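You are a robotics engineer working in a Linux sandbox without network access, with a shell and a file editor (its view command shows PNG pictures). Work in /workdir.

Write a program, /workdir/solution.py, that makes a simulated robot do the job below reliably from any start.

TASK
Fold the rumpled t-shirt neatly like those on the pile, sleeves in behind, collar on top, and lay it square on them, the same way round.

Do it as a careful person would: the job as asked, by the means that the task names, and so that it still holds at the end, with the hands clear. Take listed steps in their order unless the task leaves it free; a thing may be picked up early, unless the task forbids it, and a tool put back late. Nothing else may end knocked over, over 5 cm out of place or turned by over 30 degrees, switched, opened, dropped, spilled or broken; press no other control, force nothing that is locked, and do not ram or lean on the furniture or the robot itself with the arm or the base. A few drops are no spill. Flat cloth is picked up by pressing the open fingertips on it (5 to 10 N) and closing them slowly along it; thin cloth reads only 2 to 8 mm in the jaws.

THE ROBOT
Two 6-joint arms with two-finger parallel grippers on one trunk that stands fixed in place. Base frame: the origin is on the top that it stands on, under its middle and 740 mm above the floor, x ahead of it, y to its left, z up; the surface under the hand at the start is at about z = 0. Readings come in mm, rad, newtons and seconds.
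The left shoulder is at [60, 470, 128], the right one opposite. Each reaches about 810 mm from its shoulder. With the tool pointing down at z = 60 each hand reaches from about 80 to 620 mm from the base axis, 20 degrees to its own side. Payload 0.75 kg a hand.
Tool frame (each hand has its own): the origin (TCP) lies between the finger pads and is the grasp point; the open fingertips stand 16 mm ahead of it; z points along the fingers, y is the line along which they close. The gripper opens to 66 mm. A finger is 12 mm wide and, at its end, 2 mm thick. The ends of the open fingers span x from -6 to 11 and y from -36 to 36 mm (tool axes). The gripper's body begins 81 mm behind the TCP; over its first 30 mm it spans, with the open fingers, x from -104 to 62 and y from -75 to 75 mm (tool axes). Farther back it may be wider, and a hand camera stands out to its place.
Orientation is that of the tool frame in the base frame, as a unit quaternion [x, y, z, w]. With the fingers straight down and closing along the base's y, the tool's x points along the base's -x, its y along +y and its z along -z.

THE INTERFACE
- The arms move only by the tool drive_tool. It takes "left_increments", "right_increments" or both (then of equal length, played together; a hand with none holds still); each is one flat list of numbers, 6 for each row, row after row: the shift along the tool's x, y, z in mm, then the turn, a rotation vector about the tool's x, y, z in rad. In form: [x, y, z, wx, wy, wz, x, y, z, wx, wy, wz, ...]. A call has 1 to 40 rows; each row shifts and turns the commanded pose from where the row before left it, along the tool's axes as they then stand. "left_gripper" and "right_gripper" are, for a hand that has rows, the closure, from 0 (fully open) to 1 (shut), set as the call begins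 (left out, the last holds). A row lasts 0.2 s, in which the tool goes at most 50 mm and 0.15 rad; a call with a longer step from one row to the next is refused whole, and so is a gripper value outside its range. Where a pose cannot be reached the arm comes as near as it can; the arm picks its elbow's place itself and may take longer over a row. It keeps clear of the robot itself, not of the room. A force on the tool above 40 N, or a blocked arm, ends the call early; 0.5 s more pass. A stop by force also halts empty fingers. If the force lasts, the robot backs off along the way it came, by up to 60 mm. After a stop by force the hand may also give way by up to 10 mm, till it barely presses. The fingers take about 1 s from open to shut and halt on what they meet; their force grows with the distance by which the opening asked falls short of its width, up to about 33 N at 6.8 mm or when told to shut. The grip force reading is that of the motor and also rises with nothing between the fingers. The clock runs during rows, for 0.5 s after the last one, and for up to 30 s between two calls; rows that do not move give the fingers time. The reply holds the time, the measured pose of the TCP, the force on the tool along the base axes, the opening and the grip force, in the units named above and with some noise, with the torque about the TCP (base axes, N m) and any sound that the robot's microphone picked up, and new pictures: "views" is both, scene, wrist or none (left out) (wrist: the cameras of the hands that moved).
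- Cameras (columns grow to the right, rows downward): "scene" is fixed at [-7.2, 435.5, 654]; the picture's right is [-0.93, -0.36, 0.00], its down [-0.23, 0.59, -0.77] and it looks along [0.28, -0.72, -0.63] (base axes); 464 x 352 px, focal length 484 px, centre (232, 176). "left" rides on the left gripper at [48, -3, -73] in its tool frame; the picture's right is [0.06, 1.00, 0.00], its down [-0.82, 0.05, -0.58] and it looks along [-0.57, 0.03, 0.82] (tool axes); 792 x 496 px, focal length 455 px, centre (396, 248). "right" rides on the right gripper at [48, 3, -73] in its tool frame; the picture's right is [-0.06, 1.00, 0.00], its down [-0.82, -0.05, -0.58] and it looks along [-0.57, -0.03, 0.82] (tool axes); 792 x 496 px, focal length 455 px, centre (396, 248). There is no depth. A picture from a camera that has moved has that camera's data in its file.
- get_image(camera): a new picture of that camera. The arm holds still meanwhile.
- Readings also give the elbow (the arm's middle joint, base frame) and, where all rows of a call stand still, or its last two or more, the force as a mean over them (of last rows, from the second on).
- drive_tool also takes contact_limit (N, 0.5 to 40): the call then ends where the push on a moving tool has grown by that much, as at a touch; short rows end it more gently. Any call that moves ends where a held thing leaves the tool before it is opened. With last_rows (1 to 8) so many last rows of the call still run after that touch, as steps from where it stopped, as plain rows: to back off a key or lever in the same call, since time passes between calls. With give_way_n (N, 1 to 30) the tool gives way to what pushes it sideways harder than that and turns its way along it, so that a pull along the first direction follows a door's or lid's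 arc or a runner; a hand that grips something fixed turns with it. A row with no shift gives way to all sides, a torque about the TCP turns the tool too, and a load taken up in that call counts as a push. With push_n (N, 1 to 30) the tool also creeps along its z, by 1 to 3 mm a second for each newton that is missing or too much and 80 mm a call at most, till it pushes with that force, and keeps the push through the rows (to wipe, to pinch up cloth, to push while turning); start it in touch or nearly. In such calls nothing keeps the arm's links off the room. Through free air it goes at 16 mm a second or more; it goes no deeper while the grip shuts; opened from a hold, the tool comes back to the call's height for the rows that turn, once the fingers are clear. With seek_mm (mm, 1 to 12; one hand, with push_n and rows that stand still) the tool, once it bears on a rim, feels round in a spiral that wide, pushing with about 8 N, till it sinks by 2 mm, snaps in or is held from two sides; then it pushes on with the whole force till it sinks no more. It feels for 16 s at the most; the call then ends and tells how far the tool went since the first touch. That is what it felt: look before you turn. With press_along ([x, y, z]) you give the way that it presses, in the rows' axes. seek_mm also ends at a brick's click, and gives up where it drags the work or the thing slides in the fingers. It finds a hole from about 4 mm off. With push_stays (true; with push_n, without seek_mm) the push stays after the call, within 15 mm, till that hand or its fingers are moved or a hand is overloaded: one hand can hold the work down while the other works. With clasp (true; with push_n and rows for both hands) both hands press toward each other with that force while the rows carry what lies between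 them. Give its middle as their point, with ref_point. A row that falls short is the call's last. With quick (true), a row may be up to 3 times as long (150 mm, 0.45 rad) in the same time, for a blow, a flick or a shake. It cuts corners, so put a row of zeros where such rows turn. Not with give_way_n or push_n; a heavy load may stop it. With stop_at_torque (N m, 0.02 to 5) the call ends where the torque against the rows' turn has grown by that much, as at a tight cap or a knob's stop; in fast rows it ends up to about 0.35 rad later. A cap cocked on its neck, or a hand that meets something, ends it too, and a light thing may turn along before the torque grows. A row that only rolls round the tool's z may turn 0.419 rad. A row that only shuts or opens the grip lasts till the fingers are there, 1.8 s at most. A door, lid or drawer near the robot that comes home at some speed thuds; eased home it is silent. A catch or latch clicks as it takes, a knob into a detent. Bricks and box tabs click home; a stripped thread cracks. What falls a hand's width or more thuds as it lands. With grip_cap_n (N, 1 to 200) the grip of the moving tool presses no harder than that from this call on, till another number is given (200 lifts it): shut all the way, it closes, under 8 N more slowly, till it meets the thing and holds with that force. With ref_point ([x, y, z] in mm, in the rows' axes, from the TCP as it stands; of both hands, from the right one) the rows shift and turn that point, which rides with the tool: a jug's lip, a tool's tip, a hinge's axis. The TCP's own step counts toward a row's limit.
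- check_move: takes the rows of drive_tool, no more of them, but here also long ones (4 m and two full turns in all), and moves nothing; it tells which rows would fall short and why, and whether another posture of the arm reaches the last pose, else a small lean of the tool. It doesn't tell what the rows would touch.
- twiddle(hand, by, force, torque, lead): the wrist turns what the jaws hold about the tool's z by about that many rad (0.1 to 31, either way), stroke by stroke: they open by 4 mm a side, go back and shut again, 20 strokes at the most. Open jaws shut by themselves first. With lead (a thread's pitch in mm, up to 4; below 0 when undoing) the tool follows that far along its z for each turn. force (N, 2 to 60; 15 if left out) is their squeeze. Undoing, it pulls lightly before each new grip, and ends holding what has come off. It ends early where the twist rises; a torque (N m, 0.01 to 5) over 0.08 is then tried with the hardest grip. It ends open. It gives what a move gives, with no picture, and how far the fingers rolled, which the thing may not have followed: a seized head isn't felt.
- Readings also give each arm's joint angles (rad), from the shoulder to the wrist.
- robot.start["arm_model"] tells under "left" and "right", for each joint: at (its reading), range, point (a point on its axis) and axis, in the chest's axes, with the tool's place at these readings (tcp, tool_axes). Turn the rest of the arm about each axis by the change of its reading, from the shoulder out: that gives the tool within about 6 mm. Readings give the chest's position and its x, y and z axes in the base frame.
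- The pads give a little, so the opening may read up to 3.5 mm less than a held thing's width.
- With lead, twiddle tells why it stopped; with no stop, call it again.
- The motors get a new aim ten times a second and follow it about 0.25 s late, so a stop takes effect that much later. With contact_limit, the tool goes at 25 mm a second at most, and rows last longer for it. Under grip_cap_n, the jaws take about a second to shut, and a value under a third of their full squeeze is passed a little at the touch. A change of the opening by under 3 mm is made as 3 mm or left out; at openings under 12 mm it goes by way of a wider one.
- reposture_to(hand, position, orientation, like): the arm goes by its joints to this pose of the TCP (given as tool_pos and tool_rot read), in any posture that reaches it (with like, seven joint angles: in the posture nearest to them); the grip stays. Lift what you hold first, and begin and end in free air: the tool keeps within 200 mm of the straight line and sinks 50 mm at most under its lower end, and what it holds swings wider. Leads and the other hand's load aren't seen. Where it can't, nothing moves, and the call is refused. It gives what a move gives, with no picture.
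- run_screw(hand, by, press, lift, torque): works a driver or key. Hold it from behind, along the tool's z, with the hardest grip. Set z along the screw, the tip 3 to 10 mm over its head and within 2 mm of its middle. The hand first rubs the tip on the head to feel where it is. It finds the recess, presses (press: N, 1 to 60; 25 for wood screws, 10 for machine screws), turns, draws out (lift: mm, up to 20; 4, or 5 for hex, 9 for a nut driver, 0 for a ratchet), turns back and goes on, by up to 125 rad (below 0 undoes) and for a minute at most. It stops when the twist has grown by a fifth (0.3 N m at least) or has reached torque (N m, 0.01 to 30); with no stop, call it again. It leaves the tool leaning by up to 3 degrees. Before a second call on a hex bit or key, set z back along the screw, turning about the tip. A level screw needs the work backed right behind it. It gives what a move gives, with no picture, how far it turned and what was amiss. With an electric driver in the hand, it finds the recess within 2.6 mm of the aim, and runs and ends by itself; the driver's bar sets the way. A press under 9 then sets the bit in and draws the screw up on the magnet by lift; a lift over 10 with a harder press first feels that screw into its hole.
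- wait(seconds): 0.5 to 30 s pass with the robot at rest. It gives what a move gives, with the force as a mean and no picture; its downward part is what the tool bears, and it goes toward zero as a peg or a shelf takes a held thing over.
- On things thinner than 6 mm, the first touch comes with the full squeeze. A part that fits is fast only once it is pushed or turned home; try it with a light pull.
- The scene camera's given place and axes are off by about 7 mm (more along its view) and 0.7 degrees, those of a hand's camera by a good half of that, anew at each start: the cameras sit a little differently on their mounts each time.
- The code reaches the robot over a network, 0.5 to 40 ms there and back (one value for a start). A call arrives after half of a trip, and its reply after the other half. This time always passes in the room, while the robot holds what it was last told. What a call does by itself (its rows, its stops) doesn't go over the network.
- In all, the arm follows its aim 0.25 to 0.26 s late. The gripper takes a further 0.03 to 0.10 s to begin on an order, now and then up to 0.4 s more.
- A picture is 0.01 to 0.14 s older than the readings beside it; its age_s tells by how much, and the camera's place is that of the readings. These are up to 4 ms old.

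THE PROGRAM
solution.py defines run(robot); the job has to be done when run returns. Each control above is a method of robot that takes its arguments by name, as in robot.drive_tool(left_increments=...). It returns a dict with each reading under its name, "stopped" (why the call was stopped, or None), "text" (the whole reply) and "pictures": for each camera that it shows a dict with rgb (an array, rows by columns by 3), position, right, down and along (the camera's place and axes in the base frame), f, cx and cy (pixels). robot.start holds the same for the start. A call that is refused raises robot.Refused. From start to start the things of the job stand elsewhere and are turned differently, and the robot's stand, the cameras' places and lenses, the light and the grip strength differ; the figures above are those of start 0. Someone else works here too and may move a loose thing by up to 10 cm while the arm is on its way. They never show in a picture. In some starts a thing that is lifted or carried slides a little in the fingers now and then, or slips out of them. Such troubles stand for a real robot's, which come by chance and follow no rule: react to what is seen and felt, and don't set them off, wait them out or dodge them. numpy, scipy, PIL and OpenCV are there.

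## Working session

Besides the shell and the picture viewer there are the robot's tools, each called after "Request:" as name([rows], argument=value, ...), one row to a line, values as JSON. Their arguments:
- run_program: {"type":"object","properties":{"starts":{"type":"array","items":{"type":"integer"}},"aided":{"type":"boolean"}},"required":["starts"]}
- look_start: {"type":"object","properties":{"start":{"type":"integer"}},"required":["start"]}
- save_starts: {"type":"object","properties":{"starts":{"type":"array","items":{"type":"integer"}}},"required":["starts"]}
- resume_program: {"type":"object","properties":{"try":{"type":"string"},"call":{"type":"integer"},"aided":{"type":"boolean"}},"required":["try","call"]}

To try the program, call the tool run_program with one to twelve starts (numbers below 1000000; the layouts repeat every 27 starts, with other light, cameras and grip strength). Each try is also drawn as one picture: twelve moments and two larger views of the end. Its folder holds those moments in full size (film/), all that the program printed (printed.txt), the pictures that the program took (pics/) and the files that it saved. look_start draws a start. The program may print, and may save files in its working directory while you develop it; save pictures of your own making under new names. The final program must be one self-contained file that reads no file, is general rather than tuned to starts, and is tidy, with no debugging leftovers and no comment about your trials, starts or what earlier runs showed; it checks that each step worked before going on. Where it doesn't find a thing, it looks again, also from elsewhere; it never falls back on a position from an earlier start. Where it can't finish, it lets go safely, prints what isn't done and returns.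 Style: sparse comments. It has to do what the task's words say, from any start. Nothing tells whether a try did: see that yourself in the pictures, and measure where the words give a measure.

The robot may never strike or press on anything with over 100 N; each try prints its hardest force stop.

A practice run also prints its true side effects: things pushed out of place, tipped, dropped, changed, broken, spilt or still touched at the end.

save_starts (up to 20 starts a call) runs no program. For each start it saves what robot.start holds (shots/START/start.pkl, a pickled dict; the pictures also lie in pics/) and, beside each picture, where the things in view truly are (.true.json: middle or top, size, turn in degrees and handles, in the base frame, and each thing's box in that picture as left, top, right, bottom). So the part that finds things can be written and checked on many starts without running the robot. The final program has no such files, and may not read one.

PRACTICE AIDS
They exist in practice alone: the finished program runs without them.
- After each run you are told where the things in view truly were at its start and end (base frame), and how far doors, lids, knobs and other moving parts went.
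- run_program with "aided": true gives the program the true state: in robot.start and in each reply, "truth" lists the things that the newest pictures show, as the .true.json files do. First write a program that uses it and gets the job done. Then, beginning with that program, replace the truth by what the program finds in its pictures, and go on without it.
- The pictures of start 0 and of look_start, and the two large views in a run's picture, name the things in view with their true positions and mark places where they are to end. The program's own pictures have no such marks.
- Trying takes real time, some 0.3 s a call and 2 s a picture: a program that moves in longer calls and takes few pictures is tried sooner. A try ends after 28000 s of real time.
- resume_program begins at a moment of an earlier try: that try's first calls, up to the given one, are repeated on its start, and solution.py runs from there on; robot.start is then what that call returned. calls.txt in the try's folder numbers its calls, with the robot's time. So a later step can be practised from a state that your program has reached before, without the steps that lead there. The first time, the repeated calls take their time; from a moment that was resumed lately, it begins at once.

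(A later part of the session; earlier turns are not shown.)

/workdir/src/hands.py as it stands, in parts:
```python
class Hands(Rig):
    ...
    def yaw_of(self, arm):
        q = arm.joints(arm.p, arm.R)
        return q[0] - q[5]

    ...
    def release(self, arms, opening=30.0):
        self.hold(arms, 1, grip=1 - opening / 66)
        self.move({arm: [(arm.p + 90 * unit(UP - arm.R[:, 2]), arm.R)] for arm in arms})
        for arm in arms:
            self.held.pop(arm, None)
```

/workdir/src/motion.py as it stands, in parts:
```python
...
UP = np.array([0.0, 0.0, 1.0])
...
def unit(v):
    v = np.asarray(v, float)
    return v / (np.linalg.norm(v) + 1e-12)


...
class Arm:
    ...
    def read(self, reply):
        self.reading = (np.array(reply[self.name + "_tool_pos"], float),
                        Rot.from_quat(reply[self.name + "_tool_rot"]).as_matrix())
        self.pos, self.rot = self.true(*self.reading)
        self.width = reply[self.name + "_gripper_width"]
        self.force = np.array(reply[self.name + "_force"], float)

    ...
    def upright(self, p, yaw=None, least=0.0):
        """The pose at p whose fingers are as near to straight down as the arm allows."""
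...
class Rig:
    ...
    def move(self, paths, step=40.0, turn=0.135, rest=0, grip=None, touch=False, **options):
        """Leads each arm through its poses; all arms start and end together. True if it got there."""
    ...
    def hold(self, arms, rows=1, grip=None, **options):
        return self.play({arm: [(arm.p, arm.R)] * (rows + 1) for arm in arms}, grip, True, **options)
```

```bash
cd /workdir && cat src/vision.py
```

```text
CELL = 2.0
ORIGIN = np.array([-40.0, -560.0])
SHAPE = (345, 610)
GRID = np.stack(np.meshgrid(*[ORIGIN[k] + CELL * np.arange(SHAPE[k]) for k in (0, 1)], indexing="ij"), -1)


def disc(radius):
    return cv2.getStructuringElement(cv2.MORPH_ELLIPSE, (2 * int(radius) + 1,) * 2)


def grown(mask, radius):
    change = cv2.dilate if radius > 0 else cv2.erode
    return change(mask.astype(np.uint8), disc(abs(radius))) > 0


def blobs(mask, least=1):
    """The connected parts of a mask, the largest first."""
    _, labels, stats, _ = cv2.connectedComponentsWithStats(mask.astype(np.uint8))
    areas = stats[1:, cv2.CC_STAT_AREA]
    return [labels == k + 1 for k in np.argsort(-areas) if areas[k] >= least]


def outline(mask):
    contour = max(cv2.findContours(mask.astype(np.uint8), cv2.RETR_EXTERNAL, cv2.CHAIN_APPROX_NONE)[0], key=len)
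    return ORIGIN + CELL * contour[:, 0, ::-1]


def filled(points):
    mask = np.zeros(SHAPE, np.uint8)
    cells = (np.asarray(points) - ORIGIN) / CELL
    cv2.fillPoly(mask, [np.round(cells[:, ::-1] * 16).astype(np.int32)], 1, shift=4)
    return mask > 0


def sample(field, points):
    cells = (np.asarray(points, float) - ORIGIN) / CELL
    return ndimage.map_coordinates(field.astype(np.float32), np.moveaxis(np.atleast_2d(cells), -1, 0),
                                   order=1, mode="nearest")


def depth_in(mask):
    """Distance from the mask's edge in mm, positive inside."""
    inside, outside = (cv2.distanceTransform(m.astype(np.uint8), cv2.DIST_L2, 5) for m in (mask, ~mask))
    return CELL * np.where(mask, inside - 0.5, 0.5 - outside)


class View:
    """A picture with its camera, its pixels sorted into table, cloth and print."""

    def __init__(self, picture, arm=None):
        self.rgb = np.ascontiguousarray(picture["rgb"])
        self.f, self.centre = picture["f"], np.array([picture["cx"], picture["cy"]], float)
        self.told = (np.array(picture["position"], float),
                     np.column_stack([picture["right"], picture["down"], picture["along"]]).astype(float))
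        self.arm = arm
        if arm:
            p, R = arm.reading
            self.q = arm.joints(p, R)
            self.mount = (R.T @ (self.told[0] - p), R.T @ self.told[1])
        self.aim(arm.error if arm else np.zeros(6))
        self.sort()

    def aim(self, error):
        shift, turn = error[-6:-3], Rot.from_rotvec(error[-3:]).as_matrix()
        if self.arm:
            p, R = self.arm.pose(self.q + error[:6])
            self.place, self.axes = p + R @ (self.mount[0] + shift), R @ turn @ self.mount[1]
        else:
            self.place, self.axes = self.told[0] + shift, turn @ self.told[1]

    def sort(self):
        r, g, b = np.moveaxis(np.log(cv2.GaussianBlur(self.rgb.astype(np.float32), (0, 0), 1.0) + 6), -1, 0)
        warm, green, light = r - b, g - (r + b) / 2, np.exp(np.maximum(np.maximum(r, g), b))
        free = ~self.arm.fingers if self.arm and self.arm.fingers is not None else np.ones(r.shape, bool)
        self.cloth = free & (warm > 0.55) & (r - g > 0.12) & (green > -0.08) & (light > 62)
        vivid = free & ((green > 0.3) & (warm < 0.2) | (green < -0.3) & (warm < 0.7)) & (light > 70)
        self.print = grown(grown(vivid, -2), 2)
        self.table = free & (warm < -0.12) & (light > 45) & ~self.print

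    def pixels(self, points):
        d = (np.asarray(points, float) - self.place) @ self.axes
        return self.centre + self.f * d[..., :2] / np.maximum(d[..., 2:], 1e-3)

    def ground(self, pixels, z=0.0):
        pixels = np.asarray(pixels, float)
        d = np.concatenate([(pixels - self.centre) / self.f, np.ones(pixels.shape[:-1] + (1,))], -1) @ self.axes.T
        return (self.place + d * ((z - self.place[2]) / d[..., 2:]))[..., :2]

    def plan(self, image, z=0.0):
        """The image as it would lie on the level z, on the grid."""
        uv = (self.pixels(np.dstack([GRID, np.full(SHAPE, z)])) - 0.5).astype(np.float32)
        out = cv2.remap(image.astype(np.float32), np.clip(uv, -99, 9999), None, cv2.INTER_LINEAR)
        return out > 0.5 if image.dtype == bool else out

    def specks(self):
        """Marks on the table: rows of x, y, pixel column, pixel row and colour."""
        bare = grown(grown(self.table, 5), -9) & ~grown(ndimage.binary_fill_holes(grown(self.cloth, 6)), 2)
        weight = self.plan(bare).astype(np.float32)
        blur = max(0.5, 0.3 * CELL * self.f / self.place[2])
        tone = np.log(self.plan(cv2.GaussianBlur(self.rgb, (0, 0), blur)) + 8) * weight[..., None]
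        fine, coarse = (cv2.GaussianBlur(tone, (0, 0), s) / (cv2.GaussianBlur(weight, (0, 0), s)[..., None] + 1e-4)
                        for s in (0.8, 3.0))
        detail = (fine - coarse) * weight[..., None]
        size = np.linalg.norm(detail, axis=2)
        grain = cv2.GaussianBlur(np.minimum(size, 0.06), (0, 0), 9) / (cv2.GaussianBlur(weight, (0, 0), 9) + 1e-4)
        peaks = (size == ndimage.maximum_filter(size, 5)) & (size > np.maximum(4 * grain, 0.04)) & grown(weight, -2)
        found = []
        for i, j in sorted(zip(*np.nonzero(peaks[3:-3, 3:-3])), key=lambda c: -size[c[0] + 3, c[1] + 3]):
            colour, peak = unit(detail[i + 3, j + 3]), size[i + 3, j + 3]
            spot = np.maximum(detail[i:i + 7, j:j + 7] @ colour / peak - 0.4, 0)
            if max(spot[[0, -1]].max(), spot[:, [0, -1]].max()) < 0.1:
                xy = ORIGIN + CELL * (np.array([i, j]) + ndimage.center_of_mass(spot))
                found.append([*xy, *self.pixels(at(xy, 0)), *colour])
        return np.array(found[:60]).reshape(-1, 7)


def same_specks(a, b):
    """Index pairs of the specks that a small shift and turn lay on each other."""
    za, zb = a[:, 0] + 1j * a[:, 1], b[:, 0] + 1j * b[:, 1]
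    i, j = np.nonzero((np.abs(za[:, None] - zb) < 95) & (a[:, 4:] @ b[:, 4:].T > 0.85))
    best = np.zeros(len(i), bool)
    for k in range(len(i)):
        da, db = za[i] - za[i[k]], zb[j] - zb[j[k]]
        turns = db[k:] / (da[k:] + 1e-9)
        turns = turns[(np.abs(da[k:]) > 30) & (np.abs(da[k:]) < 250) & (np.abs(turns - 1) < 0.2)]
        if len(turns):
            fits = np.abs(turns[:, None] * da - db) < 2.5 + 0.015 * np.abs(da)
            best = max(best, fits[np.argmax(fits.sum(1))], key=np.sum)
    i, j = i[best], j[best]
    return (i, j) if min(len(set(i)), len(set(j))) >= 6 else (i[:0], j[:0])


def calibrate(views, arms):
    """Finds the errors of the joints and cameras that make the views agree; returns the agreeing specks of each arm."""
    marks = [view.specks() for view in views]
    links = [(m, n, marks[m][i, 2:4], marks[n][j, 2:4]) for m in range(len(views)) for n in range(m)
             for i, j in [same_specks(marks[m], marks[n])] if len(i)]
    if not links:
        return [0] * len(arms)
    hand = np.r_[np.radians([1, 0.7, 0.7, 2.5, 2, 2]), [3.0] * 3, np.radians([0.35] * 3)]
    spread = np.r_[hand, hand, [5.0] * 3, np.radians([0.5] * 3)]
    part = {arms[0]: slice(0, 12), arms[1]: slice(12, 24), None: slice(24, 30)}

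    def gaps(x):
        for view in views:
            view.aim((x * spread)[part[view.arm]])
        return np.concatenate([views[m].ground(a) - views[n].ground(b) for m, n, a, b in links])

    def misfit(x, scale):
        gap = gaps(x)
        square = (gap ** 2).sum(1, keepdims=True) + 1e-9
        return np.r_[(gap * np.sqrt(np.log1p(square / scale ** 2) / square)).ravel(), x]

    x = np.zeros(30)
    for scale in (12.0, 4.0, 1.5):
        x = optimize.least_squares(misfit, x, args=(scale,), max_nfev=12).x
    agree = np.linalg.norm(gaps(x), axis=1) < 3
    for arm in arms:
        arm.correct((x * spread)[part[arm]])
    return [int((agree & np.concatenate([[arm in (views[m].arm, views[n].arm)] * len(a) for m, n, a, _ in links])).sum())
            for arm in arms]


def find_fingers(views):
    """The pixels of a hand's camera that its open fingers hide."""
    light = np.max([cv2.GaussianBlur(view.rgb[..., 2], (0, 0), 2) for view in views], axis=0)
    hidden = ~np.any([view.table & (view.rgb[..., 2] > 70) for view in views], axis=0) & (light < 110)
    hidden[:hidden.shape[0] // 6] = False
    return grown(grown(grown(hidden, -3), 18), -11)


def footprint(views, z=4.0, wall=1e3):
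    """Where all views that see the level z see cloth, and where none sees anything."""
    cloth = np.any([view.plan(view.cloth | view.print, z) for view in views], axis=0)
    table = np.any([view.plan(view.table, z) for view in views], axis=0)
    mask = grown(grown(cloth & ~table & (GRID[..., 0] < wall), 2), -2)
    return grown(grown(ndimage.binary_fill_holes(mask), -1), 1), ~cloth & ~table


def find_wall(views):
    """How far ahead the table ends."""
    table = np.any([view.plan(view.table) for view in views], axis=0)
    return float(np.percentile(np.where(table, GRID[..., 0], 0).max(0)[130:480], 40))


class Slab:
    """A flat rectangle: its middle, the heading of its collar end, its length, width and height."""

    def __init__(self, centre, yaw, length, width, top=0.0):
        self.centre, self.yaw, self.length, self.width, self.top = np.array(centre), yaw, length, width, top

    def place(self, along, across=0.0):
        return self.centre + along * ray(self.yaw) + across * ray(self.yaw + math.pi / 2)

    def local(self, points):
        return (np.asarray(points) - self.centre) @ rz(self.yaw)[:2, :2]

    def corners(self, margin=0.0):
        return np.array([self.place(a * (self.length / 2 + margin), b * (self.width / 2 + margin))
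                         for a, b in ((1, 1), (1, -1), (-1, -1), (-1, 1))])


def fit_slab(mask, seed, yaw):
    """The rectangle that the edges of the mask around the seed follow."""
    slab = Slab(seed, yaw, 120.0, 120.0)
    steps = np.arange(0.0, 220.0)

    def reach(starts, way):
        inside = sample(mask, np.array(starts)[:, None] + steps[:, None] * ray(slab.yaw + way)) > 0.5
        return np.argmin(inside, axis=1)

    for _ in range(4):
        along = np.linspace(-0.38, 0.3, 25) * slab.length
        left, right = (reach([slab.place(a) for a in along], way) for way in (math.pi / 2, -math.pi / 2))
        pairs = [(i, j) for i in range(25) for j in range(i + 8, 25)]
        slope = np.median([(edge[j] - edge[i]) / (along[j] - along[i]) for edge in (left, -right) for i, j in pairs])
        starts = [slab.place(0, c) for c in np.linspace(-0.35, 0.35, 25) * slab.width]
        ahead, behind = np.percentile(reach(starts, 0), 85), np.percentile(reach(starts, math.pi), 70)
        left, right = np.median(left - slope * along), np.median(right + slope * along)
        slab = Slab(slab.place((ahead - behind) / 2, (left - right) / 2), slab.yaw + math.atan(slope),
                    ahead + behind, left + right)
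    return slab


def find_pile(views, wall, near=None):
    """The top shirt of the pile, found by its print, whose parallax also gives its height."""
    def marks(z):
        seen = np.sum([view.plan(view.print, z) for view in views], axis=0) * (GRID[..., 0] < wall - 10)
        return seen if near is None else seen * (np.linalg.norm(GRID - near, axis=2) < 230)

    parts = blobs(grown(grown(marks(40.0) > 0, 14), -14), 600)
    if not parts:
        return None
    area = grown(parts[0], 12)
    levels = np.arange(10.0, 96.0, 3.0)
    top = float(levels[np.argmax([(marks(z)[area] ** 2).sum() / marks(z)[area].sum() for z in levels])])
    points = GRID[(marks(top) > 0) & area]
    seed, (a, b), angle = cv2.minAreaRect(points.astype(np.float32))
    yaw = math.radians(angle) + (math.pi / 2 if a > b else 0.0)
    mask = footprint(views, top, wall)[0] | filled(cv2.convexHull(points.astype(np.float32))[:, 0])
    slab = fit_slab(mask, seed, yaw)
    if slab.local(seed)[0] > 0:
        slab = fit_slab(mask, seed, yaw + math.pi)
    slab.yaw, slab.top = wrap(slab.yaw), top
    return slab


def tip_toward(mask, score, inset=18.0):
    """A grip point just inside the outline's best-scoring point, and the heading in which that tip points."""
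    edge = outline(mask)
    tip = edge[np.argmax(ndimage.gaussian_filter1d(score(edge), 2, mode="wrap"))]
    points = GRID[mask]
    way = unit(tip - points[np.linalg.norm(points - tip, axis=1) < 45].mean(0))
    return tip - inset * way, heading(way)
```

```bash
cd /workdir && cat src/hands.py src/debug.py exp/e4.py mk.sh; cat tools/show.py tools/fake.py
```

```text
class Hands(Rig):
    """Looking, pinching and letting go."""

    def __init__(self, robot):
        super().__init__(robot)
        self.arms = (self.left, self.right)
        self.wall, self.pile = None, None
        self.held = {}

    def other(self, arm):
        return self.right if arm is self.left else self.left

    def travel(self, goals, **options):
        """Takes empty hands to poses in free air."""
        low = {arm: [arm.upright(at(arm.p, 130), self.yaw_of(arm))] for arm in goals if arm.p[2] < 95}
        if low:
            self.move(low)
        paths = {arm: arm.swing(*pose) for arm, pose in goals.items()}
        return self.move(paths, step=80, turn=0.25, quick=True, **options)

    def yaw_of(self, arm):
        q = arm.joints(arm.p, arm.R)
        return q[0] - q[5]

    def overhead(self, arm, xy, height=520.0, back=40.0):
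        """A pose from which the hand's camera, rolled to the top, looks down on xy."""
        bearing = arm.bearing(xy)
        for back in np.arange(back, 400.0, 20.0):
            lean = 0.6 + math.atan2(back - 40, height + 90)
            pose = at(xy - back * ray(bearing), height), tool_axes(bearing + 2.92 * arm.side, lean, bearing)
            if arm.reaches(*pose):
                return pose
        raise Trouble(f"the {arm.name} hand cannot look at {np.round(xy)}")

    def parked(self, arm):
        bearing = -0.1 * arm.side
        return at(arm.shoulder[:2] + 330 * ray(bearing), 400), tool_axes(bearing + 2.92 * arm.side, 0.6, bearing)

    def shoot(self, goals):
        self.travel(goals, rest=2, grip=0.0, views="wrist")
        return [View(self.last["pictures"][arm.name], arm) for arm in goals]

    def survey(self):
        """Looks over the table with both hands and sets the cameras right by the marks on it."""
        views = [View(self.robot.start["pictures"]["scene"])]
        self.travel({arm: self.parked(arm) for arm in self.arms})
        for left, right in (((400, 330, 500), (250, -30, 520)), ((330, 170, 520), (300, -230, 520)),
                            ((250, -20, 520), (420, -380, 480))):
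            views += self.shoot({arm: self.overhead(arm, np.array(spot[:2]), spot[2])
                                 for arm, spot in zip(self.arms, (left, right))})
        self.travel({arm: self.overhead(arm, np.array([380, 300 * arm.side]), 400) for arm in self.arms})
        for left, right in (((300, 260, 280), (330, -60, 200)), ((330, 80, 200), (300, -260, 280))):
            views += self.shoot({arm: arm.upright(spot) for arm, spot in zip(self.arms, (left, right))})
        for arm in self.arms:
            arm.fingers = find_fingers([view for view in views if view.arm is arm])
        for view in views:
            view.sort()
        print("agree", calibrate(views, self.arms))
        self.wall = find_wall(views)
        self.pile = find_pile(views, self.wall)
        return views

    def shirt(self, views):
        mask = footprint(views, 4.0, self.wall - 8)[0]
        for view in views:
            shadow = view.ground(view.pixels([at(c, self.pile.top) for c in self.pile.corners(8)]), 4.0)
            hidden = filled(cv2.convexHull(np.vstack([shadow, self.pile.corners(8)]).astype(np.float32))[:, 0])
            mask &= ~hidden | np.any([v.plan(v.cloth, 4.0) for v in views if v is not view] or [False], axis=0)
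        parts = blobs(grown(grown(mask & ~filled(self.pile.corners(8)), -2), 2), 2000)
        return parts[0] if parts else None

    def hover(self, arm, xy, way):
        """The pose over xy whose fingers close across the heading way."""
        bearing = arm.bearing(xy)
        yaw = bearing + wrap(2 * (way - bearing)) / 2
        return yaw

    def pinch(self, spots, opening=38.0, force=6.0, level=0.0):
        """spots: for each arm the point, the tool's yaw and the heading in which the cloth's tip points."""
        poses = {}
        for arm, (xy, yaw, way) in spots.items():
            R = arm.upright(at(xy, level + 40), yaw)[1]
            poses[arm] = at(xy, level) - (TIP + 12) * R[:, 2], R
        self.travel({arm: (p - 70 * R[:, 2], R) for arm, (p, R) in poses.items()}, grip=1 - opening / 66)
        self.move({arm: [pose] for arm, pose in poses.items()}, step=30)
        self.hold(list(spots), 5, push_n=force)
        self.hold(list(spots), 2, push_n=force, grip=1.0)
        for arm, (xy, yaw, way) in spots.items():
            self.held[arm] = yaw - way
        return all(arm.width > 1.5 for arm in spots)

    def carry(self, ways, step=45.0, **options):
        """ways: for each arm a list of (x, y, z, heading of the held tip)."""
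        paths = {}
        for arm, way in ways.items():
            marks = [np.r_[arm.p, self.yaw_of(arm)]]
            for x, y, z, tip in way:
                bearing = arm.bearing((x, y))
                yaw = marks[-1][3] if tip is None else marks[-1][3] + wrap(tip + self.held[arm] - marks[-1][3])
                marks.append(np.array([x, y, z, np.clip(yaw, bearing - 2.85, bearing + 2.85)]))
            fine = [a + (b - a) * k / 4 for a, b in zip(marks, marks[1:]) for k in range(1, 5)]
            paths[arm] = [arm.upright(m[:3], m[3]) for m in fine]
        return self.move(paths, step=step, turn=0.14, **options)

    def release(self, arms, opening=30.0):
        self.hold(arms, 1, grip=1 - opening / 66)
        self.move({arm: [(arm.p + 90 * unit(UP - arm.R[:, 2]), arm.R)] for arm in arms})
        for arm in arms:
            self.held.pop(arm, None)


import time as _time, pickle as _pickle
class Logged:
    def __init__(self, robot):
        self.r = robot; self.start = robot.start; self.Refused = robot.Refused; self.n = 0; self.verbose = True; self.truth = robot.start.get('truth')
    def __getattr__(self, name):
        f = getattr(self.r, name)
        def g(**kw):
            t = _time.time()
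            r = f(**kw); self.n += 1
            if r.get('truth'): self.truth = r['truth']
            extra = {k: v for k, v in r.items() if 'reach' in k or 'sound' in k or 'heard' in k}
            if name == 'drive_tool' and (self.verbose or r['stopped'] or extra):
                s = ''
                for h in ('left', 'right'):
                    if h + '_increments' in kw:
                        n = len(kw[h + '_increments']) // 6
                        s += f" {h[0].upper()}{np.round(r[h + '_tool_pos']).astype(int).tolist()} w{r[h + '_gripper_width']} Fz{r[h + '_force'][2]}"
                print(f"#{self.n} t{r['t']} ({_time.time() - t:.0f}s) n{n}{s}", r['stopped'] or '', extra or '')
            return r
        return g
    def shirt(self, show=True):
        t = [t for t in self.truth or [] if t['name'].endswith('t-shirt') and 'folded' not in t['name']]
        if not t: return None
        t = t[0]
        if show: print('   truth', [[int(v) for v in c] for c in t['own_corners']], 'neck', t['neck'], 'open', t['lies_open'], 'top', t['top_z'], {k: v for k, v in t.items() if k not in ('name', 'centre', 'corners', 'top_z', 'own_corners', 'lies_open', 'neck', 'box')} or '')
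        return t


_count = [0]
def dump(name, views, mask=None, pts=(), polys=(), z=4.0):
    acc = np.zeros(SHAPE + (3,), np.float32); w = np.zeros(SHAPE, np.float32)
    for v in views:
        ok = np.ones(v.rgb.shape[:2], bool) if not v.arm or v.arm.fingers is None else ~v.arm.fingers
        k = v.plan(ok, z) * (0.02 + 0.98 * v.plan(v.cloth | v.table | v.print, z)) * (1 if v.arm else 0.05)
        acc += v.plan(v.rgb, z) * k[..., None]; w += k
    im = np.ascontiguousarray((acc / (w[..., None] + 1e-6))[..., ::-1].astype(np.uint8))
    c = lambda p: tuple(int(round(x)) for x in ((np.asarray(p)[:2] - ORIGIN) / CELL)[::-1])
    if mask is not None: im[grown(mask, 1) & ~mask] = (0, 255, 0)
    for poly in polys: cv2.polylines(im, [np.array([c(p) for p in poly])], True, (255, 255, 255), 1)
    for p in pts: cv2.circle(im, c(p), 3, (255, 0, 0), -1)
    for x in range(0, 700, 100):
        for y in range(-500, 700, 100): cv2.circle(im, c((x, y)), 1, (255, 255, 255) if x and y else (0, 255, 255), -1)
    _count[0] += 1
    cv2.imwrite(f'd{_count[0]:02d}_{name}.png', im[::-1, ::-1])

def run(robot):
    robot = Logged(robot); robot.verbose = False; g = Hands(robot); L, R = g.arms
    views = g.survey(); m = g.shirt(views); c = GRID[m].mean(0)
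    xy, way = tip_toward(m, lambda e: np.linalg.norm(e - c, axis=1), 22)
    dump('heap', views, m, [xy], [g.pile.corners()]); print('t', g.last['t'])
    g.travel({R: g.overhead(R, np.array([350, -330]), 480)})
    H = math.pi / 2
    for k in range(3):
        print('pinch', g.pinch({L: (xy, g.hover(L, xy, way), way)}), L.width, g.last['t'])
        g.carry({L: [(*xy, 200, None), (350, 100, 580, None), (330, 30, 500, None), (360, 270, 250, H), (380, 480, 60, H)]})
        views = g.shoot({R: g.overhead(R, np.array([330, 180]))}); robot.shirt()
        m = g.shirt(views)
        xy, way = tip_toward(m, lambda e: np.linalg.norm(e - L.pos[:2], axis=1))
        d = np.linalg.norm(xy - L.pos[:2]); print('length', d)
        dump('laid', views, m, [xy, L.pos])
        if d > 400: break
        g.release([L]); g.travel({R: g.overhead(R, np.array([350, -330]), 480)})
    print('pinch', g.pinch({R: (xy, g.hover(R, xy, way), way)}), R.width, g.last['t'])
    def pair(x, y, z, a, d): 
        u = ray(H + a) * d / 2
        return (x + u[0], y + u[1], z, H + a), (x - u[0], y - u[1], z, -H + a)
    def both(*steps, **kw):
        ps = [pair(*s) for s in steps]
        return g.carry({L: [p[0] for p in ps], R: [p[1] for p in ps]}, **kw)
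    d += 25
    both((320, 200, 200, -0.2, d), (260, 150, 400, -0.25, d), views='both'); robot.shirt(); print(L.force, R.force, L.width, R.width)
    both((230, 160, 310, -0.3, d), (360, 190, 170, -0.15, d), (470, 210, 40, 0, d)); robot.shirt()
    ends = L.pos[:2].copy(), R.pos[:2].copy()
    g.release([R])
    views = g.shoot({R: g.overhead(R, np.array([300, 170]))}); robot.shirt()
    m = g.shirt(views); u = unit(ends[1] - ends[0]); n = np.array([u[1], -u[0]])
    xy, way = tip_toward(m, lambda e: (e - ends[0]) @ n)
    print('third', (xy - ends[0]) @ u, (xy - ends[0]) @ n, d)
    dump('diag', views, m, [xy, *ends])
    print('pinch', g.pinch({R: (xy, g.hover(R, xy, way), way)}), R.width, g.last['t'])
    d = np.linalg.norm(xy - L.pos[:2]) + 10; print('span', d)
    both((330, 220, 200, -0.5, d), (300, 150, 460, -0.15, d), views='both'); robot.shirt(); print(L.force, R.force, L.width, R.width)
    both((235, 150, 360, -0.15, d), (380, 160, 190, -0.05, d), (500, 170, 30, 0, d)); robot.shirt()
    g.release([L, R])
    views = g.shoot({R: g.overhead(R, np.array([330, 100])), L: g.parked(L)})[:1]
    views += g.shoot({L: g.overhead(L, np.array([350, 180])), R: g.parked(R)})[:1]; robot.shirt()
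    dump('flat', views, g.shirt(views)); print('t', g.last['t'])
#!/bin/bash
cd /workdir; cat "$@" > solution.py; python3 -m py_compile solution.py
import sys,re; sys.path.insert(0,'/workdir/tools')
from vw import *
runs=sorted(glob.glob(f'/workdir/runs/{sys.argv[1]}*'),key=lambda r:[int(x) for x in re.findall(r'\d+',r)]); n=int(sys.argv[2]); w=int(sys.argv[3])
fs=[]
for run in runs:
  for pat in sys.argv[4:]:
    sl=slice(None)
    if '@' in pat:
        pat,s=pat.split('@'); sl=slice(*[int(x) if x else None for x in s.split(':')])
    fs+=sorted(glob.glob(f'{run}/{pat}' if '.' in pat else f'{run}/pics/{pat}.png'))[sl]
ims=[]
for f in fs:
    im=cv2.imread(f); ims.append(lab(cv2.resize(im,(w,im.shape[0]*w//im.shape[1]),interpolation=cv2.INTER_AREA if w<im.shape[1] else cv2.INTER_CUBIC),re.search(r'start(\d+)',f).group(1)+' '+os.path.basename(f)[:-4]))
cv2.imwrite('/workdir/view/a.png',tile(ims,n)); print(len(ims))
"""Kinematic stand-in for the robot: checks row limits and joint ranges; pictures are canned."""
import pickle,sys,numpy as np
from scipy.spatial.transform import Rotation as Rot
class Fake:
    class Refused(Exception): pass
    def __init__(s,ns,start=7):
        s.start=pickle.load(open(f'/workdir/shots/{start}/start.pkl','rb')); s.ns=ns
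        s.arms={h:ns['Arm'](h,s.start) for h in('left','right')}; s.t=0; s.w={'left':66,'right':66}; s.quiet=False; s.bad=0
    def drive_tool(s,**kw):
        k=3 if kw.get('quick') else 1; r=dict(s.start); r['pictures']={}
        for h,a in s.arms.items():
            rows=np.array(kw.get(h+'_increments',[])).reshape(-1,6)
            if len(rows):
                n=len(rows); assert n<=40
                assert np.linalg.norm(rows[:,:3],axis=1).max()<=50*k and np.linalg.norm(rows[:,3:],axis=1).max()<=.15*k,(h,rows)
            if h+'_gripper' in kw: s.w[h]=max(5,66*(1-kw[h+'_gripper']))
            for row in rows:
                q0=a.joints(a.p,a.R)
                a.p=a.p+a.R@row[:3]; a.R=a.R@Rot.from_rotvec(row[3:]).as_matrix()
                q=a.joints(a.p,a.R)
                if not a.reaches(a.p,a.R,0.0) or np.abs(q-q0).max()>.5 or a.p[2]<5:
                    s.bad+=1; print('BAD',h,a.p.round(),q.round(2),(q-q0).round(2))
            r[h+'_tool_pos']=a.p.tolist(); r[h+'_tool_rot']=Rot.from_matrix(a.R).as_quat().tolist(); r[h+'_gripper_width']=s.w[h]
            p=dict(s.start['pictures'][h]); r['pictures'][h]=p
        s.t+=n*.2+.5; r['t']=round(s.t,1); r['stopped']=None
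        if not s.quiet: print(r['t'],n,*[(h[0],a.p.round().tolist(),round(np.degrees(np.arccos(-a.R[2,2])))) for h,a in s.arms.items()],'gap',round(np.linalg.norm(s.arms['left'].p-s.arms['right'].p)))
        return r
```

```bash
cd /workdir && python3 - <<'E'
s=open('src/hands.py').read()
old=s[s.index("    def release(self"):]
new='''    def release(self, arms, opening=30.0):
        self.hold(arms, 1, grip=1 - opening / 66)
        self.move({arm: [arm.upright(arm.p + 90 * unit(UP - arm.R[:, 2]), self.yaw_of(arm))] for arm in arms})
        for arm in arms:
            self.held.pop(arm, None)
'''
open('src/hands.py','w').write(s.replace(old,new))
E
./mk.sh src/motion.py src/vision.py src/hands.py src/debug.py exp/e4.py; ls runs
```

```text
002_start1
004_start0
005_start7
006_start12
006_start25
006_start7
006_start8
007_start0
007_start1
007_start10
007_start11
007_start2
007_start3
007_start4
007_start5
007_start6
007_start7
007_start8
007_start9
```

Request:
run_program(starts=[0,1,2,3,4,5,7,8], aided=true)

```text
start 0: the program ran to its end; ended at 89 s after 34 calls; force stops 0; side effects: none; picture: runs/008_start0/film.png
truly, at the start (base frame, mm): orange t-shirt middle [238.0, -40.0, 26.0], its own corners (two of the hem, then the upper outer ends) [[253.0, -52.0, 1.0], [236.0, 13.0, 1.0], [225.0, 54.0, 5.0], [280.0, -130.0, 1.0]], the middle of its top edge [269.0, 70.0, 1.0], 24% lying open; folded orange t-shirt middle [175.0, -274.0, 31.0], turned -97.0 degrees; folded orange t-shirt middle [184.0, -289.0, 10.0], turned -100.0 degrees
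truly, at the end (base frame, mm): orange t-shirt middle [441.0, 190.0, 11.0], its own corners (two of the hem, then the upper outer ends) [[318.0, 340.0, 2.0], [269.0, 43.0, 5.0], [501.0, -38.0, 7.0], [484.0, 363.0, 6.0]], the middle of its top edge [399.0, 178.0, 6.0], 55% lying open
agree [456, 438]
t 14.5
pinch True 4.8 33.2
   truth [[377, 272, 1], [320, 76, 2], [325, 209, 1], [367, 465, 36]] neck [316.0, 307.0, 15.0] open 0.32 top 64.0 
length 400.4501024952425
pinch True 4.2 56.1
   truth [[278, 161, 179], [212, -52, 357], [217, 105, 55], [304, 338, 368]] neck [279.0, 310.0, 179.0] open 0.19 top 393.0 
[-5.3  4.2 -9.9] [ 0.7 -0.6 -5.3] 4.5 3.8
   truth [[363, 180, 2], [470, 2, 42], [208, 100, 1], [453, 410, 14]] neck [276.0, 309.0, 2.0] open 0.53 top 56.0 
   truth [[363, 181, 2], [505, 7, 3], [209, 101, 1], [456, 410, 14]] neck [277.0, 312.0, 2.0] open 0.55 top 42.0 
third 311.20423961966486 254.43107434082057 425.4501024952425
pinch True 3.8 74.9
span 415.0925376867219
   truth [[340, 337, 170], [329, 41, 131], [279, -38, 413], [335, 330, 423]] neck [279.0, 166.0, 316.0] open 0.19 top 447.0 
[ 0.1  1.9 -7.8] [1.5 5.2 2.9] 4.2 3.5
   truth [[318, 340, 2], [269, 43, 5], [504, -33, 27], [491, 362, 20]] neck [399.0, 178.0, 6.0] open 0.53 top 49.0 
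   truth [[318, 340, 2], [269, 43, 5], [501, -38, 7], [484, 363, 6]] neck [399.0, 178.0, 6.0] open 0.55 top 48.0 
t 89.3

start 1: the program ran to its end; ended at 89 s after 34 calls; force stops 0; side effects: none; picture: runs/008_start1/film.png
truly, at the start (base frame, mm): orange t-shirt middle [255.0, 135.0, 26.0], its own corners (two of the hem, then the upper outer ends) [[274.0, 131.0, 1.0], [232.0, 183.0, 1.0], [205.0, 216.0, 5.0], [331.0, 72.0, 1.0]], the middle of its top edge [239.0, 249.0, 1.0], 24% lying open; folded orange t-shirt middle [188.0, -196.0, 31.0], turned -75.0 degrees; folded orange t-shirt middle [202.0, -195.0, 10.0], turned -78.0 degrees
truly, at the end (base frame, mm): orange t-shirt middle [446.0, 175.0, 8.0], its own corners (two of the hem, then the upper outer ends) [[304.0, 317.0, 2.0], [273.0, 25.0, 14.0], [495.0, -54.0, 1.0], [487.0, 365.0, 15.0]], the middle of its top edge [402.0, 178.0, 7.0], 61% lying open
agree [683, 605]
t 14.5
pinch True 3.7 32.3
   truth [[420, 184, 2], [295, 71, 2], [297, 100, 1], [372, 466, 42]] neck [288.0, 284.0, 3.0] open 0.34 top 67.0 
length 400.8405882375827
pinch True 3.0 55.2
   truth [[286, 146, 174], [206, -57, 357], [233, 95, 51], [300, 351, 375]] neck [275.0, 319.0, 175.0] open 0.18 top 401.0 
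[-6.3  3.2 -9.1] [ 1.2 -1.6 -5.4] 3.3 2.6
   truth [[343, 159, 2], [471, -9, 47], [224, 82, 1], [451, 413, 21]] neck [279.0, 311.0, 2.0] open 0.54 top 58.0 
   truth [[343, 160, 2], [473, -17, 11], [224, 82, 1], [453, 414, 21]] neck [279.0, 312.0, 2.0] open 0.55 top 41.0 
third 325.90121708546394 246.9088651206339 425.8405882375827
pinch True 2.2 74.5
span 421.19354797141665
   truth [[352, 309, 150], [313, 16, 129], [280, -57, 395], [329, 342, 428]] neck [266.0, 174.0, 311.0] open 0.2 top 451.0 
[-0.8  0.2 -5.2] [-0.5  0.4 -5.4] 3.3 1.9
   truth [[304, 317, 2], [273, 25, 14], [500, -51, 12], [490, 364, 31]] neck [402.0, 178.0, 7.0] open 0.58 top 55.0 
   truth [[304, 317, 2], [273, 25, 14], [495, -54, 1], [487, 365, 15]] neck [402.0, 178.0, 7.0] open 0.61 top 39.0 
t 89.4

start 2: the program ran to its end; ended at 105 s after 43 calls; force stops 0; side effects: none; picture: runs/008_start2/film.png
truly, at the start (base frame, mm): orange t-shirt middle [234.0, 22.0, 26.0], its own corners (two of the hem, then the upper outer ends) [[249.0, 9.0, 1.0], [236.0, 75.0, 1.0], [228.0, 116.0, 5.0], [271.0, -69.0, 1.0]], the middle of its top edge [273.0, 130.0, 1.0], 24% lying open; folded orange t-shirt middle [249.0, -203.0, 31.0], turned -67.0 degrees; folded orange t-shirt middle [262.0, -207.0, 10.0], turned -69.0 degrees
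truly, at the end (base frame, mm): orange t-shirt middle [377.0, 155.0, 10.0], its own corners (two of the hem, then the upper outer ends) [[504.0, 331.0, 28.0], [294.0, 297.0, 2.0], [290.0, 6.0, 1.0], [411.0, 62.0, 5.0]], the middle of its top edge [411.0, -16.0, 2.0], 63% lying open
agree [700, 610]
t 14.6
pinch True 2.9 32.1
   truth [[377, 93, 3], [388, 140, 2], [362, 346, 1], [397, 294, 1]] neck [376.0, 477.0, 33.0] open 0.31 top 58.0 
length 369.52343243909854
pinch True 2.6 52.0
   truth [[365, 497, 33], [430, 199, 4], [295, 34, 1], [351, 288, 1]] neck [273.0, 184.0, 15.0] open 0.37 top 57.0 
length 439.3256749737465
pinch True 2.6 71.7
   truth [[311, 393, 366], [292, 176, 138], [195, -73, 346], [293, 317, 134]] neck [235.0, 81.0, 162.0] open 0.17 top 386.0 
[ 1.9 -0.9 -4.2] [ 0.   0.1 -2.3] 2.3 2.6
   truth [[452, 461, 40], [368, 231, 1], [458, -22, 27], [311, 342, 1]] neck [329.0, 113.0, 2.0] open 0.49 top 58.0 
   truth [[454, 461, 40], [368, 231, 1], [473, -34, 6], [311, 342, 1]] neck [329.0, 113.0, 2.0] open 0.51 top 57.0 
third 191.68614915197594 165.9559412929141 464.3256749737465
pinch True 1.7 89.6
span 266.26607382221925
   truth [[317, 294, 426], [339, 241, 138], [332, 42, 39], [248, 67, 307]] neck [288.0, 4.0, 291.0] open 0.19 top 449.0 
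[ 1.6 -0.4 -4.1] [ 0.3  1.3 -2.3] 2.3 1.7
   truth [[488, 324, 34], [294, 297, 2], [290, 6, 1], [411, 62, 5]] neck [414.0, -9.0, 5.0] open 0.62 top 53.0 
   truth [[504, 331, 28], [294, 297, 2], [290, 6, 1], [411, 62, 5]] neck [411.0, -16.0, 2.0] open 0.63 top 51.0 
t 105.2

start 3: the program crashed; ended at 97 s after 40 calls; force stops 0; side effects: class tee is still touched; picture: runs/008_start3/film.png
truly, at the start (base frame, mm): orange t-shirt middle [169.0, 112.0, 26.0], its own corners (two of the hem, then the upper outer ends) [[187.0, 109.0, 1.0], [141.0, 158.0, 1.0], [112.0, 188.0, 5.0], [250.0, 55.0, 1.0]], the middle of its top edge [143.0, 224.0, 1.0], 24% lying open; folded orange t-shirt middle [217.0, -230.0, 31.0], turned -111.0 degrees; folded orange t-shirt middle [223.0, -238.0, 10.0], turned -114.0 degrees
truly, at the end (base frame, mm): orange t-shirt middle [389.0, 306.0, 18.0], its own corners (two of the hem, then the upper outer ends) [[356.0, 91.0, 1.0], [375.0, 234.0, 2.0], [441.0, 321.0, 1.0], [351.0, 285.0, 6.0]], the middle of its top edge [360.0, 494.0, 2.0], 32% lying open; folded orange t-shirt middle [217.0, -230.0, 31.0], turned -111.0 degrees; folded orange t-shirt middle [223.0, -238.0, 10.0], turned -114.0 degrees
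agree [556, 540]
t 14.7
pinch True 3.2 32.9
   truth [[411, 251, 4], [302, 81, 3], [290, 113, 1], [382, 467, 33]] neck [284.0, 298.0, 2.0] open 0.38 top 74.0 
length 388.98502074614134
pinch True 4.8 54.7
   truth [[364, 310, 25], [380, 466, 16], [347, 205, 38], [464, 215, 1]] neck [247.0, 178.0, 23.0] open 0.35 top 64.0 
length 319.2541998973384
pinch True 2.2 74.8
   truth [[339, 85, 6], [375, 234, 2], [440, 322, 1], [351, 285, 6]] neck [374.0, 489.0, 27.0] open 0.32 top 61.0 
length 383.3793740157076
pinch True 2.8 97.3
Traceback (most recent call last):
  File "solution.py", line 652, in run
    both((320, 200, 200, -0.2, d), (260, 150, 400, -0.25, d), views='both'); robot.shirt(); print(L.force, R.force, L.width, R.width)
    ~~~~^^^^^^^^^^^^^^^^^^^^^^^^^^^^^^^^^^^^^^^^^^^^^^^^^^^^^^^^^^^^^^^^^^^
  File "solution.py", line 650, in both
    return g.carry({L: [p[0] for p in ps], R: [p[1] for p in ps]}, **kw)
           ~~~~~~~^^^^^^^^^^^^^^^^^^^^^^^^^^^^^^^^^^^^^^^^^^^^^^^^^^^^^^
  File "solution.py", line 569, in carry
    yaw = marks[-1][3] if tip is None else marks[-1][3] + wrap(tip + self.held[arm] - marks[-1][3])
                                                                     ~~~~~~~~~^^^^^
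KeyError: <<run_path>.Arm object at 0x7f54b7fe1400>

start 4: the program ran to its end; ended at 83 s after 33 calls; force stops 0; side effects: none; picture: runs/008_start4/film.png
truly, at the start (base frame, mm): orange t-shirt middle [295.0, 59.0, 26.0], its own corners (two of the hem, then the upper outer ends) [[313.0, 56.0, 1.0], [270.0, 107.0, 1.0], [243.0, 139.0, 5.0], [372.0, -2.0, 1.0]], the middle of its top edge [275.0, 173.0, 1.0], 24% lying open; folded orange t-shirt middle [215.0, -231.0, 31.0], turned -69.0 degrees; folded orange t-shirt middle [228.0, -233.0, 10.0], turned -72.0 degrees
truly, at the end (base frame, mm): orange t-shirt middle [352.0, 321.0, 24.0], its own corners (two of the hem, then the upper outer ends) [[286.0, 401.0, 9.0], [420.0, 256.0, 2.0], [279.0, 280.0, 1.0], [495.0, 368.0, 17.0]], the middle of its top edge [309.0, 393.0, 18.0], 25% lying open
agree [373, 340]
t 14.5
pinch True 4.2 33.0
   truth [[397, 272, 2], [292, 65, 2], [288, 126, 1], [377, 460, 39]] neck [295.0, 321.0, 3.0] open 0.4 top 67.0 
length 402.5636878496956
pinch True 3.4 51.1
   truth [[280, 142, 177], [217, -67, 355], [217, 81, 68], [302, 341, 372]] neck [282.0, 301.0, 180.0] open 0.18 top 399.0 
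[-5.7  2.7 -9.7] [2.1 4.6 2. ] 3.8 3.2
   truth [[340, 167, 2], [481, -14, 45], [197, 86, 1], [457, 405, 15]] neck [285.0, 298.0, 2.0] open 0.57 top 65.0 
   truth [[341, 168, 2], [499, -26, 2], [198, 87, 1], [460, 405, 15]] neck [286.0, 299.0, 2.0] open 0.59 top 42.0 
third 320.64030571508295 264.726251340021 427.5636878496956
#24 t65.2 (18s) n10 R[212, 94, 144] w38.0 Fz-0.5  {'right hand out of reach, approached as far as the arm can': "row 10 (row 10: the arm would meet the robot's body; short by 34.0 mm and 0.175 rad)"}
#25 t66.1 (7s) n4 R[210, 92, 105] w38.0 Fz-0.5  {'right hand out of reach, approached as far as the arm can': "row 2 (row 2: the arm would meet the robot's body; short by 26.0 mm and 0.052 rad)"}
pinch False 0.0 69.0
span 428.3757532624165
   truth [[322, 394, 162], [390, 303, 2], [276, 272, 24], [333, 341, 426]] neck [309.0, 398.0, 241.0] open 0.11 top 451.0 
[-0.3  0.6 -7. ] [-0.3 -0.1 -4.1] 3.6 0.0
   truth [[287, 401, 9], [420, 256, 2], [279, 280, 1], [498, 363, 27]] neck [309.0, 393.0, 18.0] open 0.24 top 69.0 
   truth [[286, 401, 9], [420, 256, 2], [279, 280, 1], [495, 368, 17]] neck [309.0, 393.0, 18.0] open 0.25 top 67.0 
t 83.4

start 5: the program crashed; ended at 106 s after 40 calls; force stops 0; side effects: class tee is still touched; picture: runs/008_start5/film.png
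truly, at the start (base frame, mm): orange t-shirt middle [170.0, -52.0, 26.0], its own corners (two of the hem, then the upper outer ends) [[186.0, -62.0, 1.0], [164.0, 1.0, 1.0], [149.0, 41.0, 5.0], [221.0, -137.0, 1.0]], the middle of its top edge [192.0, 61.0, 1.0], 24% lying open; folded orange t-shirt middle [281.0, -337.0, 31.0], turned -88.0 degrees; folded orange t-shirt middle [292.0, -344.0, 10.0], turned -91.0 degrees
truly, at the end (base frame, mm): orange t-shirt middle [395.0, 319.0, 19.0], its own corners (two of the hem, then the upper outer ends) [[343.0, 154.0, 4.0], [429.0, 232.0, 1.0], [336.0, 238.0, 42.0], [387.0, 375.0, 1.0]], the middle of its top edge [385.0, 479.0, 30.0], 29% lying open
agree [536, 555]
t 14.6
pinch True 4.6 33.8
   truth [[385, 245, 1], [287, 77, 2], [319, 198, 1], [371, 465, 31]] neck [336.0, 310.0, 17.0] open 0.32 top 60.0 
length 390.26862350730465
pinch True 3.4 60.7
   truth [[415, 251, 39], [374, 467, 26], [369, 194, 36], [369, 143, 1]] neck [284.0, 135.0, 27.0] open 0.34 top 53.0 
length 356.3230454660581
pinch True 4.2 80.2
   truth [[334, 139, 2], [428, 232, 1], [336, 237, 42], [387, 375, 1]] neck [384.0, 476.0, 40.0] open 0.3 top 62.0 
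length 326.84188825188215
pinch True 3.8 105.7
Traceback (most recent call last):
  File "solution.py", line 652, in run
    both((320, 200, 200, -0.2, d), (260, 150, 400, -0.25, d), views='both'); robot.shirt(); print(L.force, R.force, L.width, R.width)
    ~~~~^^^^^^^^^^^^^^^^^^^^^^^^^^^^^^^^^^^^^^^^^^^^^^^^^^^^^^^^^^^^^^^^^^^
  File "solution.py", line 650, in both
    return g.carry({L: [p[0] for p in ps], R: [p[1] for p in ps]}, **kw)
           ~~~~~~~^^^^^^^^^^^^^^^^^^^^^^^^^^^^^^^^^^^^^^^^^^^^^^^^^^^^^^
  File "solution.py", line 569, in carry
    yaw = marks[-1][3] if tip is None else marks[-1][3] + wrap(tip + self.held[arm] - marks[-1][3])
                                                                     ~~~~~~~~~^^^^^
KeyError: <<run_path>.Arm object at 0x7fd8bbd8d400>

start 7: the program crashed; ended at 98 s after 40 calls; force stops 0; side effects: class tee is still touched; picture: runs/008_start7/film.png
truly, at the start (base frame, mm): orange t-shirt middle [254.0, 144.0, 26.0], its own corners (two of the hem, then the upper outer ends) [[272.0, 139.0, 1.0], [235.0, 194.0, 1.0], [212.0, 229.0, 5.0], [324.0, 74.0, 1.0]], the middle of its top edge [248.0, 259.0, 1.0], 24% lying open; folded orange t-shirt middle [122.0, -178.0, 31.0], turned -83.0 degrees; folded orange t-shirt middle [135.0, -180.0, 10.0], turned -85.0 degrees
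truly, at the end (base frame, mm): orange t-shirt middle [387.0, 302.0, 17.0], its own corners (two of the hem, then the upper outer ends) [[365.0, 146.0, 1.0], [348.0, 176.0, 1.0], [348.0, 215.0, 52.0], [335.0, 358.0, 1.0]], the middle of its top edge [367.0, 467.0, 14.0], 30% lying open; folded orange t-shirt middle [135.0, -180.0, 10.0], turned -85.0 degrees; folded orange t-shirt middle [122.0, -178.0, 31.0], turned -83.0 degrees
agree [711, 635]
t 14.4
pinch True 4.2 32.8
   truth [[374, 207, 1], [344, 87, 2], [306, 128, 1], [365, 478, 33]] neck [318.0, 278.0, 1.0] open 0.34 top 63.0 
length 392.1142620976252
pinch True 3.9 55.7
   truth [[412, 269, 50], [371, 458, 38], [380, 167, 27], [388, 197, 1]] neck [342.0, 139.0, 14.0] open 0.31 top 63.0 
length 346.2323682224916
pinch True 3.5 76.2
   truth [[349, 132, 10], [345, 173, 1], [350, 215, 54], [335, 358, 1]] neck [371.0, 465.0, 25.0] open 0.3 top 55.0 
length 328.0773499915709
pinch True 3.4 98.4
Traceback (most recent call last):
  File "solution.py", line 652, in run
    both((320, 200, 200, -0.2, d), (260, 150, 400, -0.25, d), views='both'); robot.shirt(); print(L.force, R.force, L.width, R.width)
    ~~~~^^^^^^^^^^^^^^^^^^^^^^^^^^^^^^^^^^^^^^^^^^^^^^^^^^^^^^^^^^^^^^^^^^^
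  File "solution.py", line 650, in both
    return g.carry({L: [p[0] for p in ps], R: [p[1] for p in ps]}, **kw)
           ~~~~~~~^^^^^^^^^^^^^^^^^^^^^^^^^^^^^^^^^^^^^^^^^^^^^^^^^^^^^^
  File "solution.py", line 569, in carry
    yaw = marks[-1][3] if tip is None else marks[-1][3] + wrap(tip + self.held[arm] - marks[-1][3])
                                                                     ~~~~~~~~~^^^^^
KeyError: <<run_path>.Arm object at 0x7fde7e835400>

start 8: the program ran to its end; ended at 85 s after 34 calls; force stops 0; side effects: none; picture: runs/008_start8/film.png
truly, at the start (base frame, mm): orange t-shirt middle [265.0, 38.0, 26.0], its own corners (two of the hem, then the upper outer ends) [[284.0, 34.0, 1.0], [242.0, 86.0, 1.0], [216.0, 119.0, 5.0], [340.0, -26.0, 1.0]], the middle of its top edge [250.0, 152.0, 1.0], 24% lying open; folded orange t-shirt middle [308.0, -294.0, 31.0], turned -119.0 degrees; folded orange t-shirt middle [312.0, -301.0, 10.0], turned -121.0 degrees
truly, at the end (base frame, mm): orange t-shirt middle [450.0, 164.0, 9.0], its own corners (two of the hem, then the upper outer ends) [[284.0, 310.0, 4.0], [283.0, -2.0, 2.0], [515.0, -57.0, 13.0], [474.0, 390.0, 19.0]], the middle of its top edge [415.0, 159.0, 6.0], 60% lying open; folded orange t-shirt middle [308.0, -294.0, 31.0], turned -119.0 degrees; folded orange t-shirt middle [312.0, -301.0, 10.0], turned -121.0 degrees
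agree [446, 418]
t 14.8
pinch True 2.9 33.5
   truth [[376, 259, 2], [319, 54, 4], [310, 91, 1], [364, 480, 33]] neck [285.0, 289.0, 2.0] open 0.38 top 69.0 
length 408.39905395821495
pinch True 2.3 52.6
   truth [[280, 122, 205], [211, -78, 344], [217, 105, 42], [299, 371, 369]] neck [285.0, 320.0, 177.0] open 0.19 top 406.0 
[ -5.1   1.7 -10.1] [-0.7 -1.4 -6.5] 2.7 2.3
   truth [[366, 153, 3], [480, -26, 14], [209, 90, 1], [451, 425, 16]] neck [282.0, 316.0, 2.0] open 0.61 top 55.0 
   truth [[367, 156, 3], [483, -35, 9], [211, 91, 1], [453, 426, 17]] neck [282.0, 319.0, 2.0] open 0.64 top 49.0 
third 320.15880302690306 255.7269475279886 433.39905395821495
pinch True 2.3 70.8
span 422.2712305823768
   truth [[345, 310, 155], [318, 11, 133], [280, -53, 418], [327, 359, 430]] neck [283.0, 160.0, 324.0] open 0.2 top 463.0 
[ 2.7 -1.2 -1. ] [-1.3  0.  -5.3] 2.7 2.3
   truth [[284, 310, 4], [282, -2, 2], [510, -46, 32], [484, 388, 22]] neck [415.0, 159.0, 6.0] open 0.59 top 47.0 
   truth [[284, 310, 4], [283, -2, 2], [515, -57, 13], [474, 390, 19]] neck [415.0, 159.0, 6.0] open 0.6 top 43.0 
t 85.4
```

```bash
cd /workdir && python3 tools/show.py 008_start0 2 900 'd*.png' && cp view/a.png view/b.png && python3 tools/show.py 008_start8 2 900 'd*.png'
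```

```text
4
4
```

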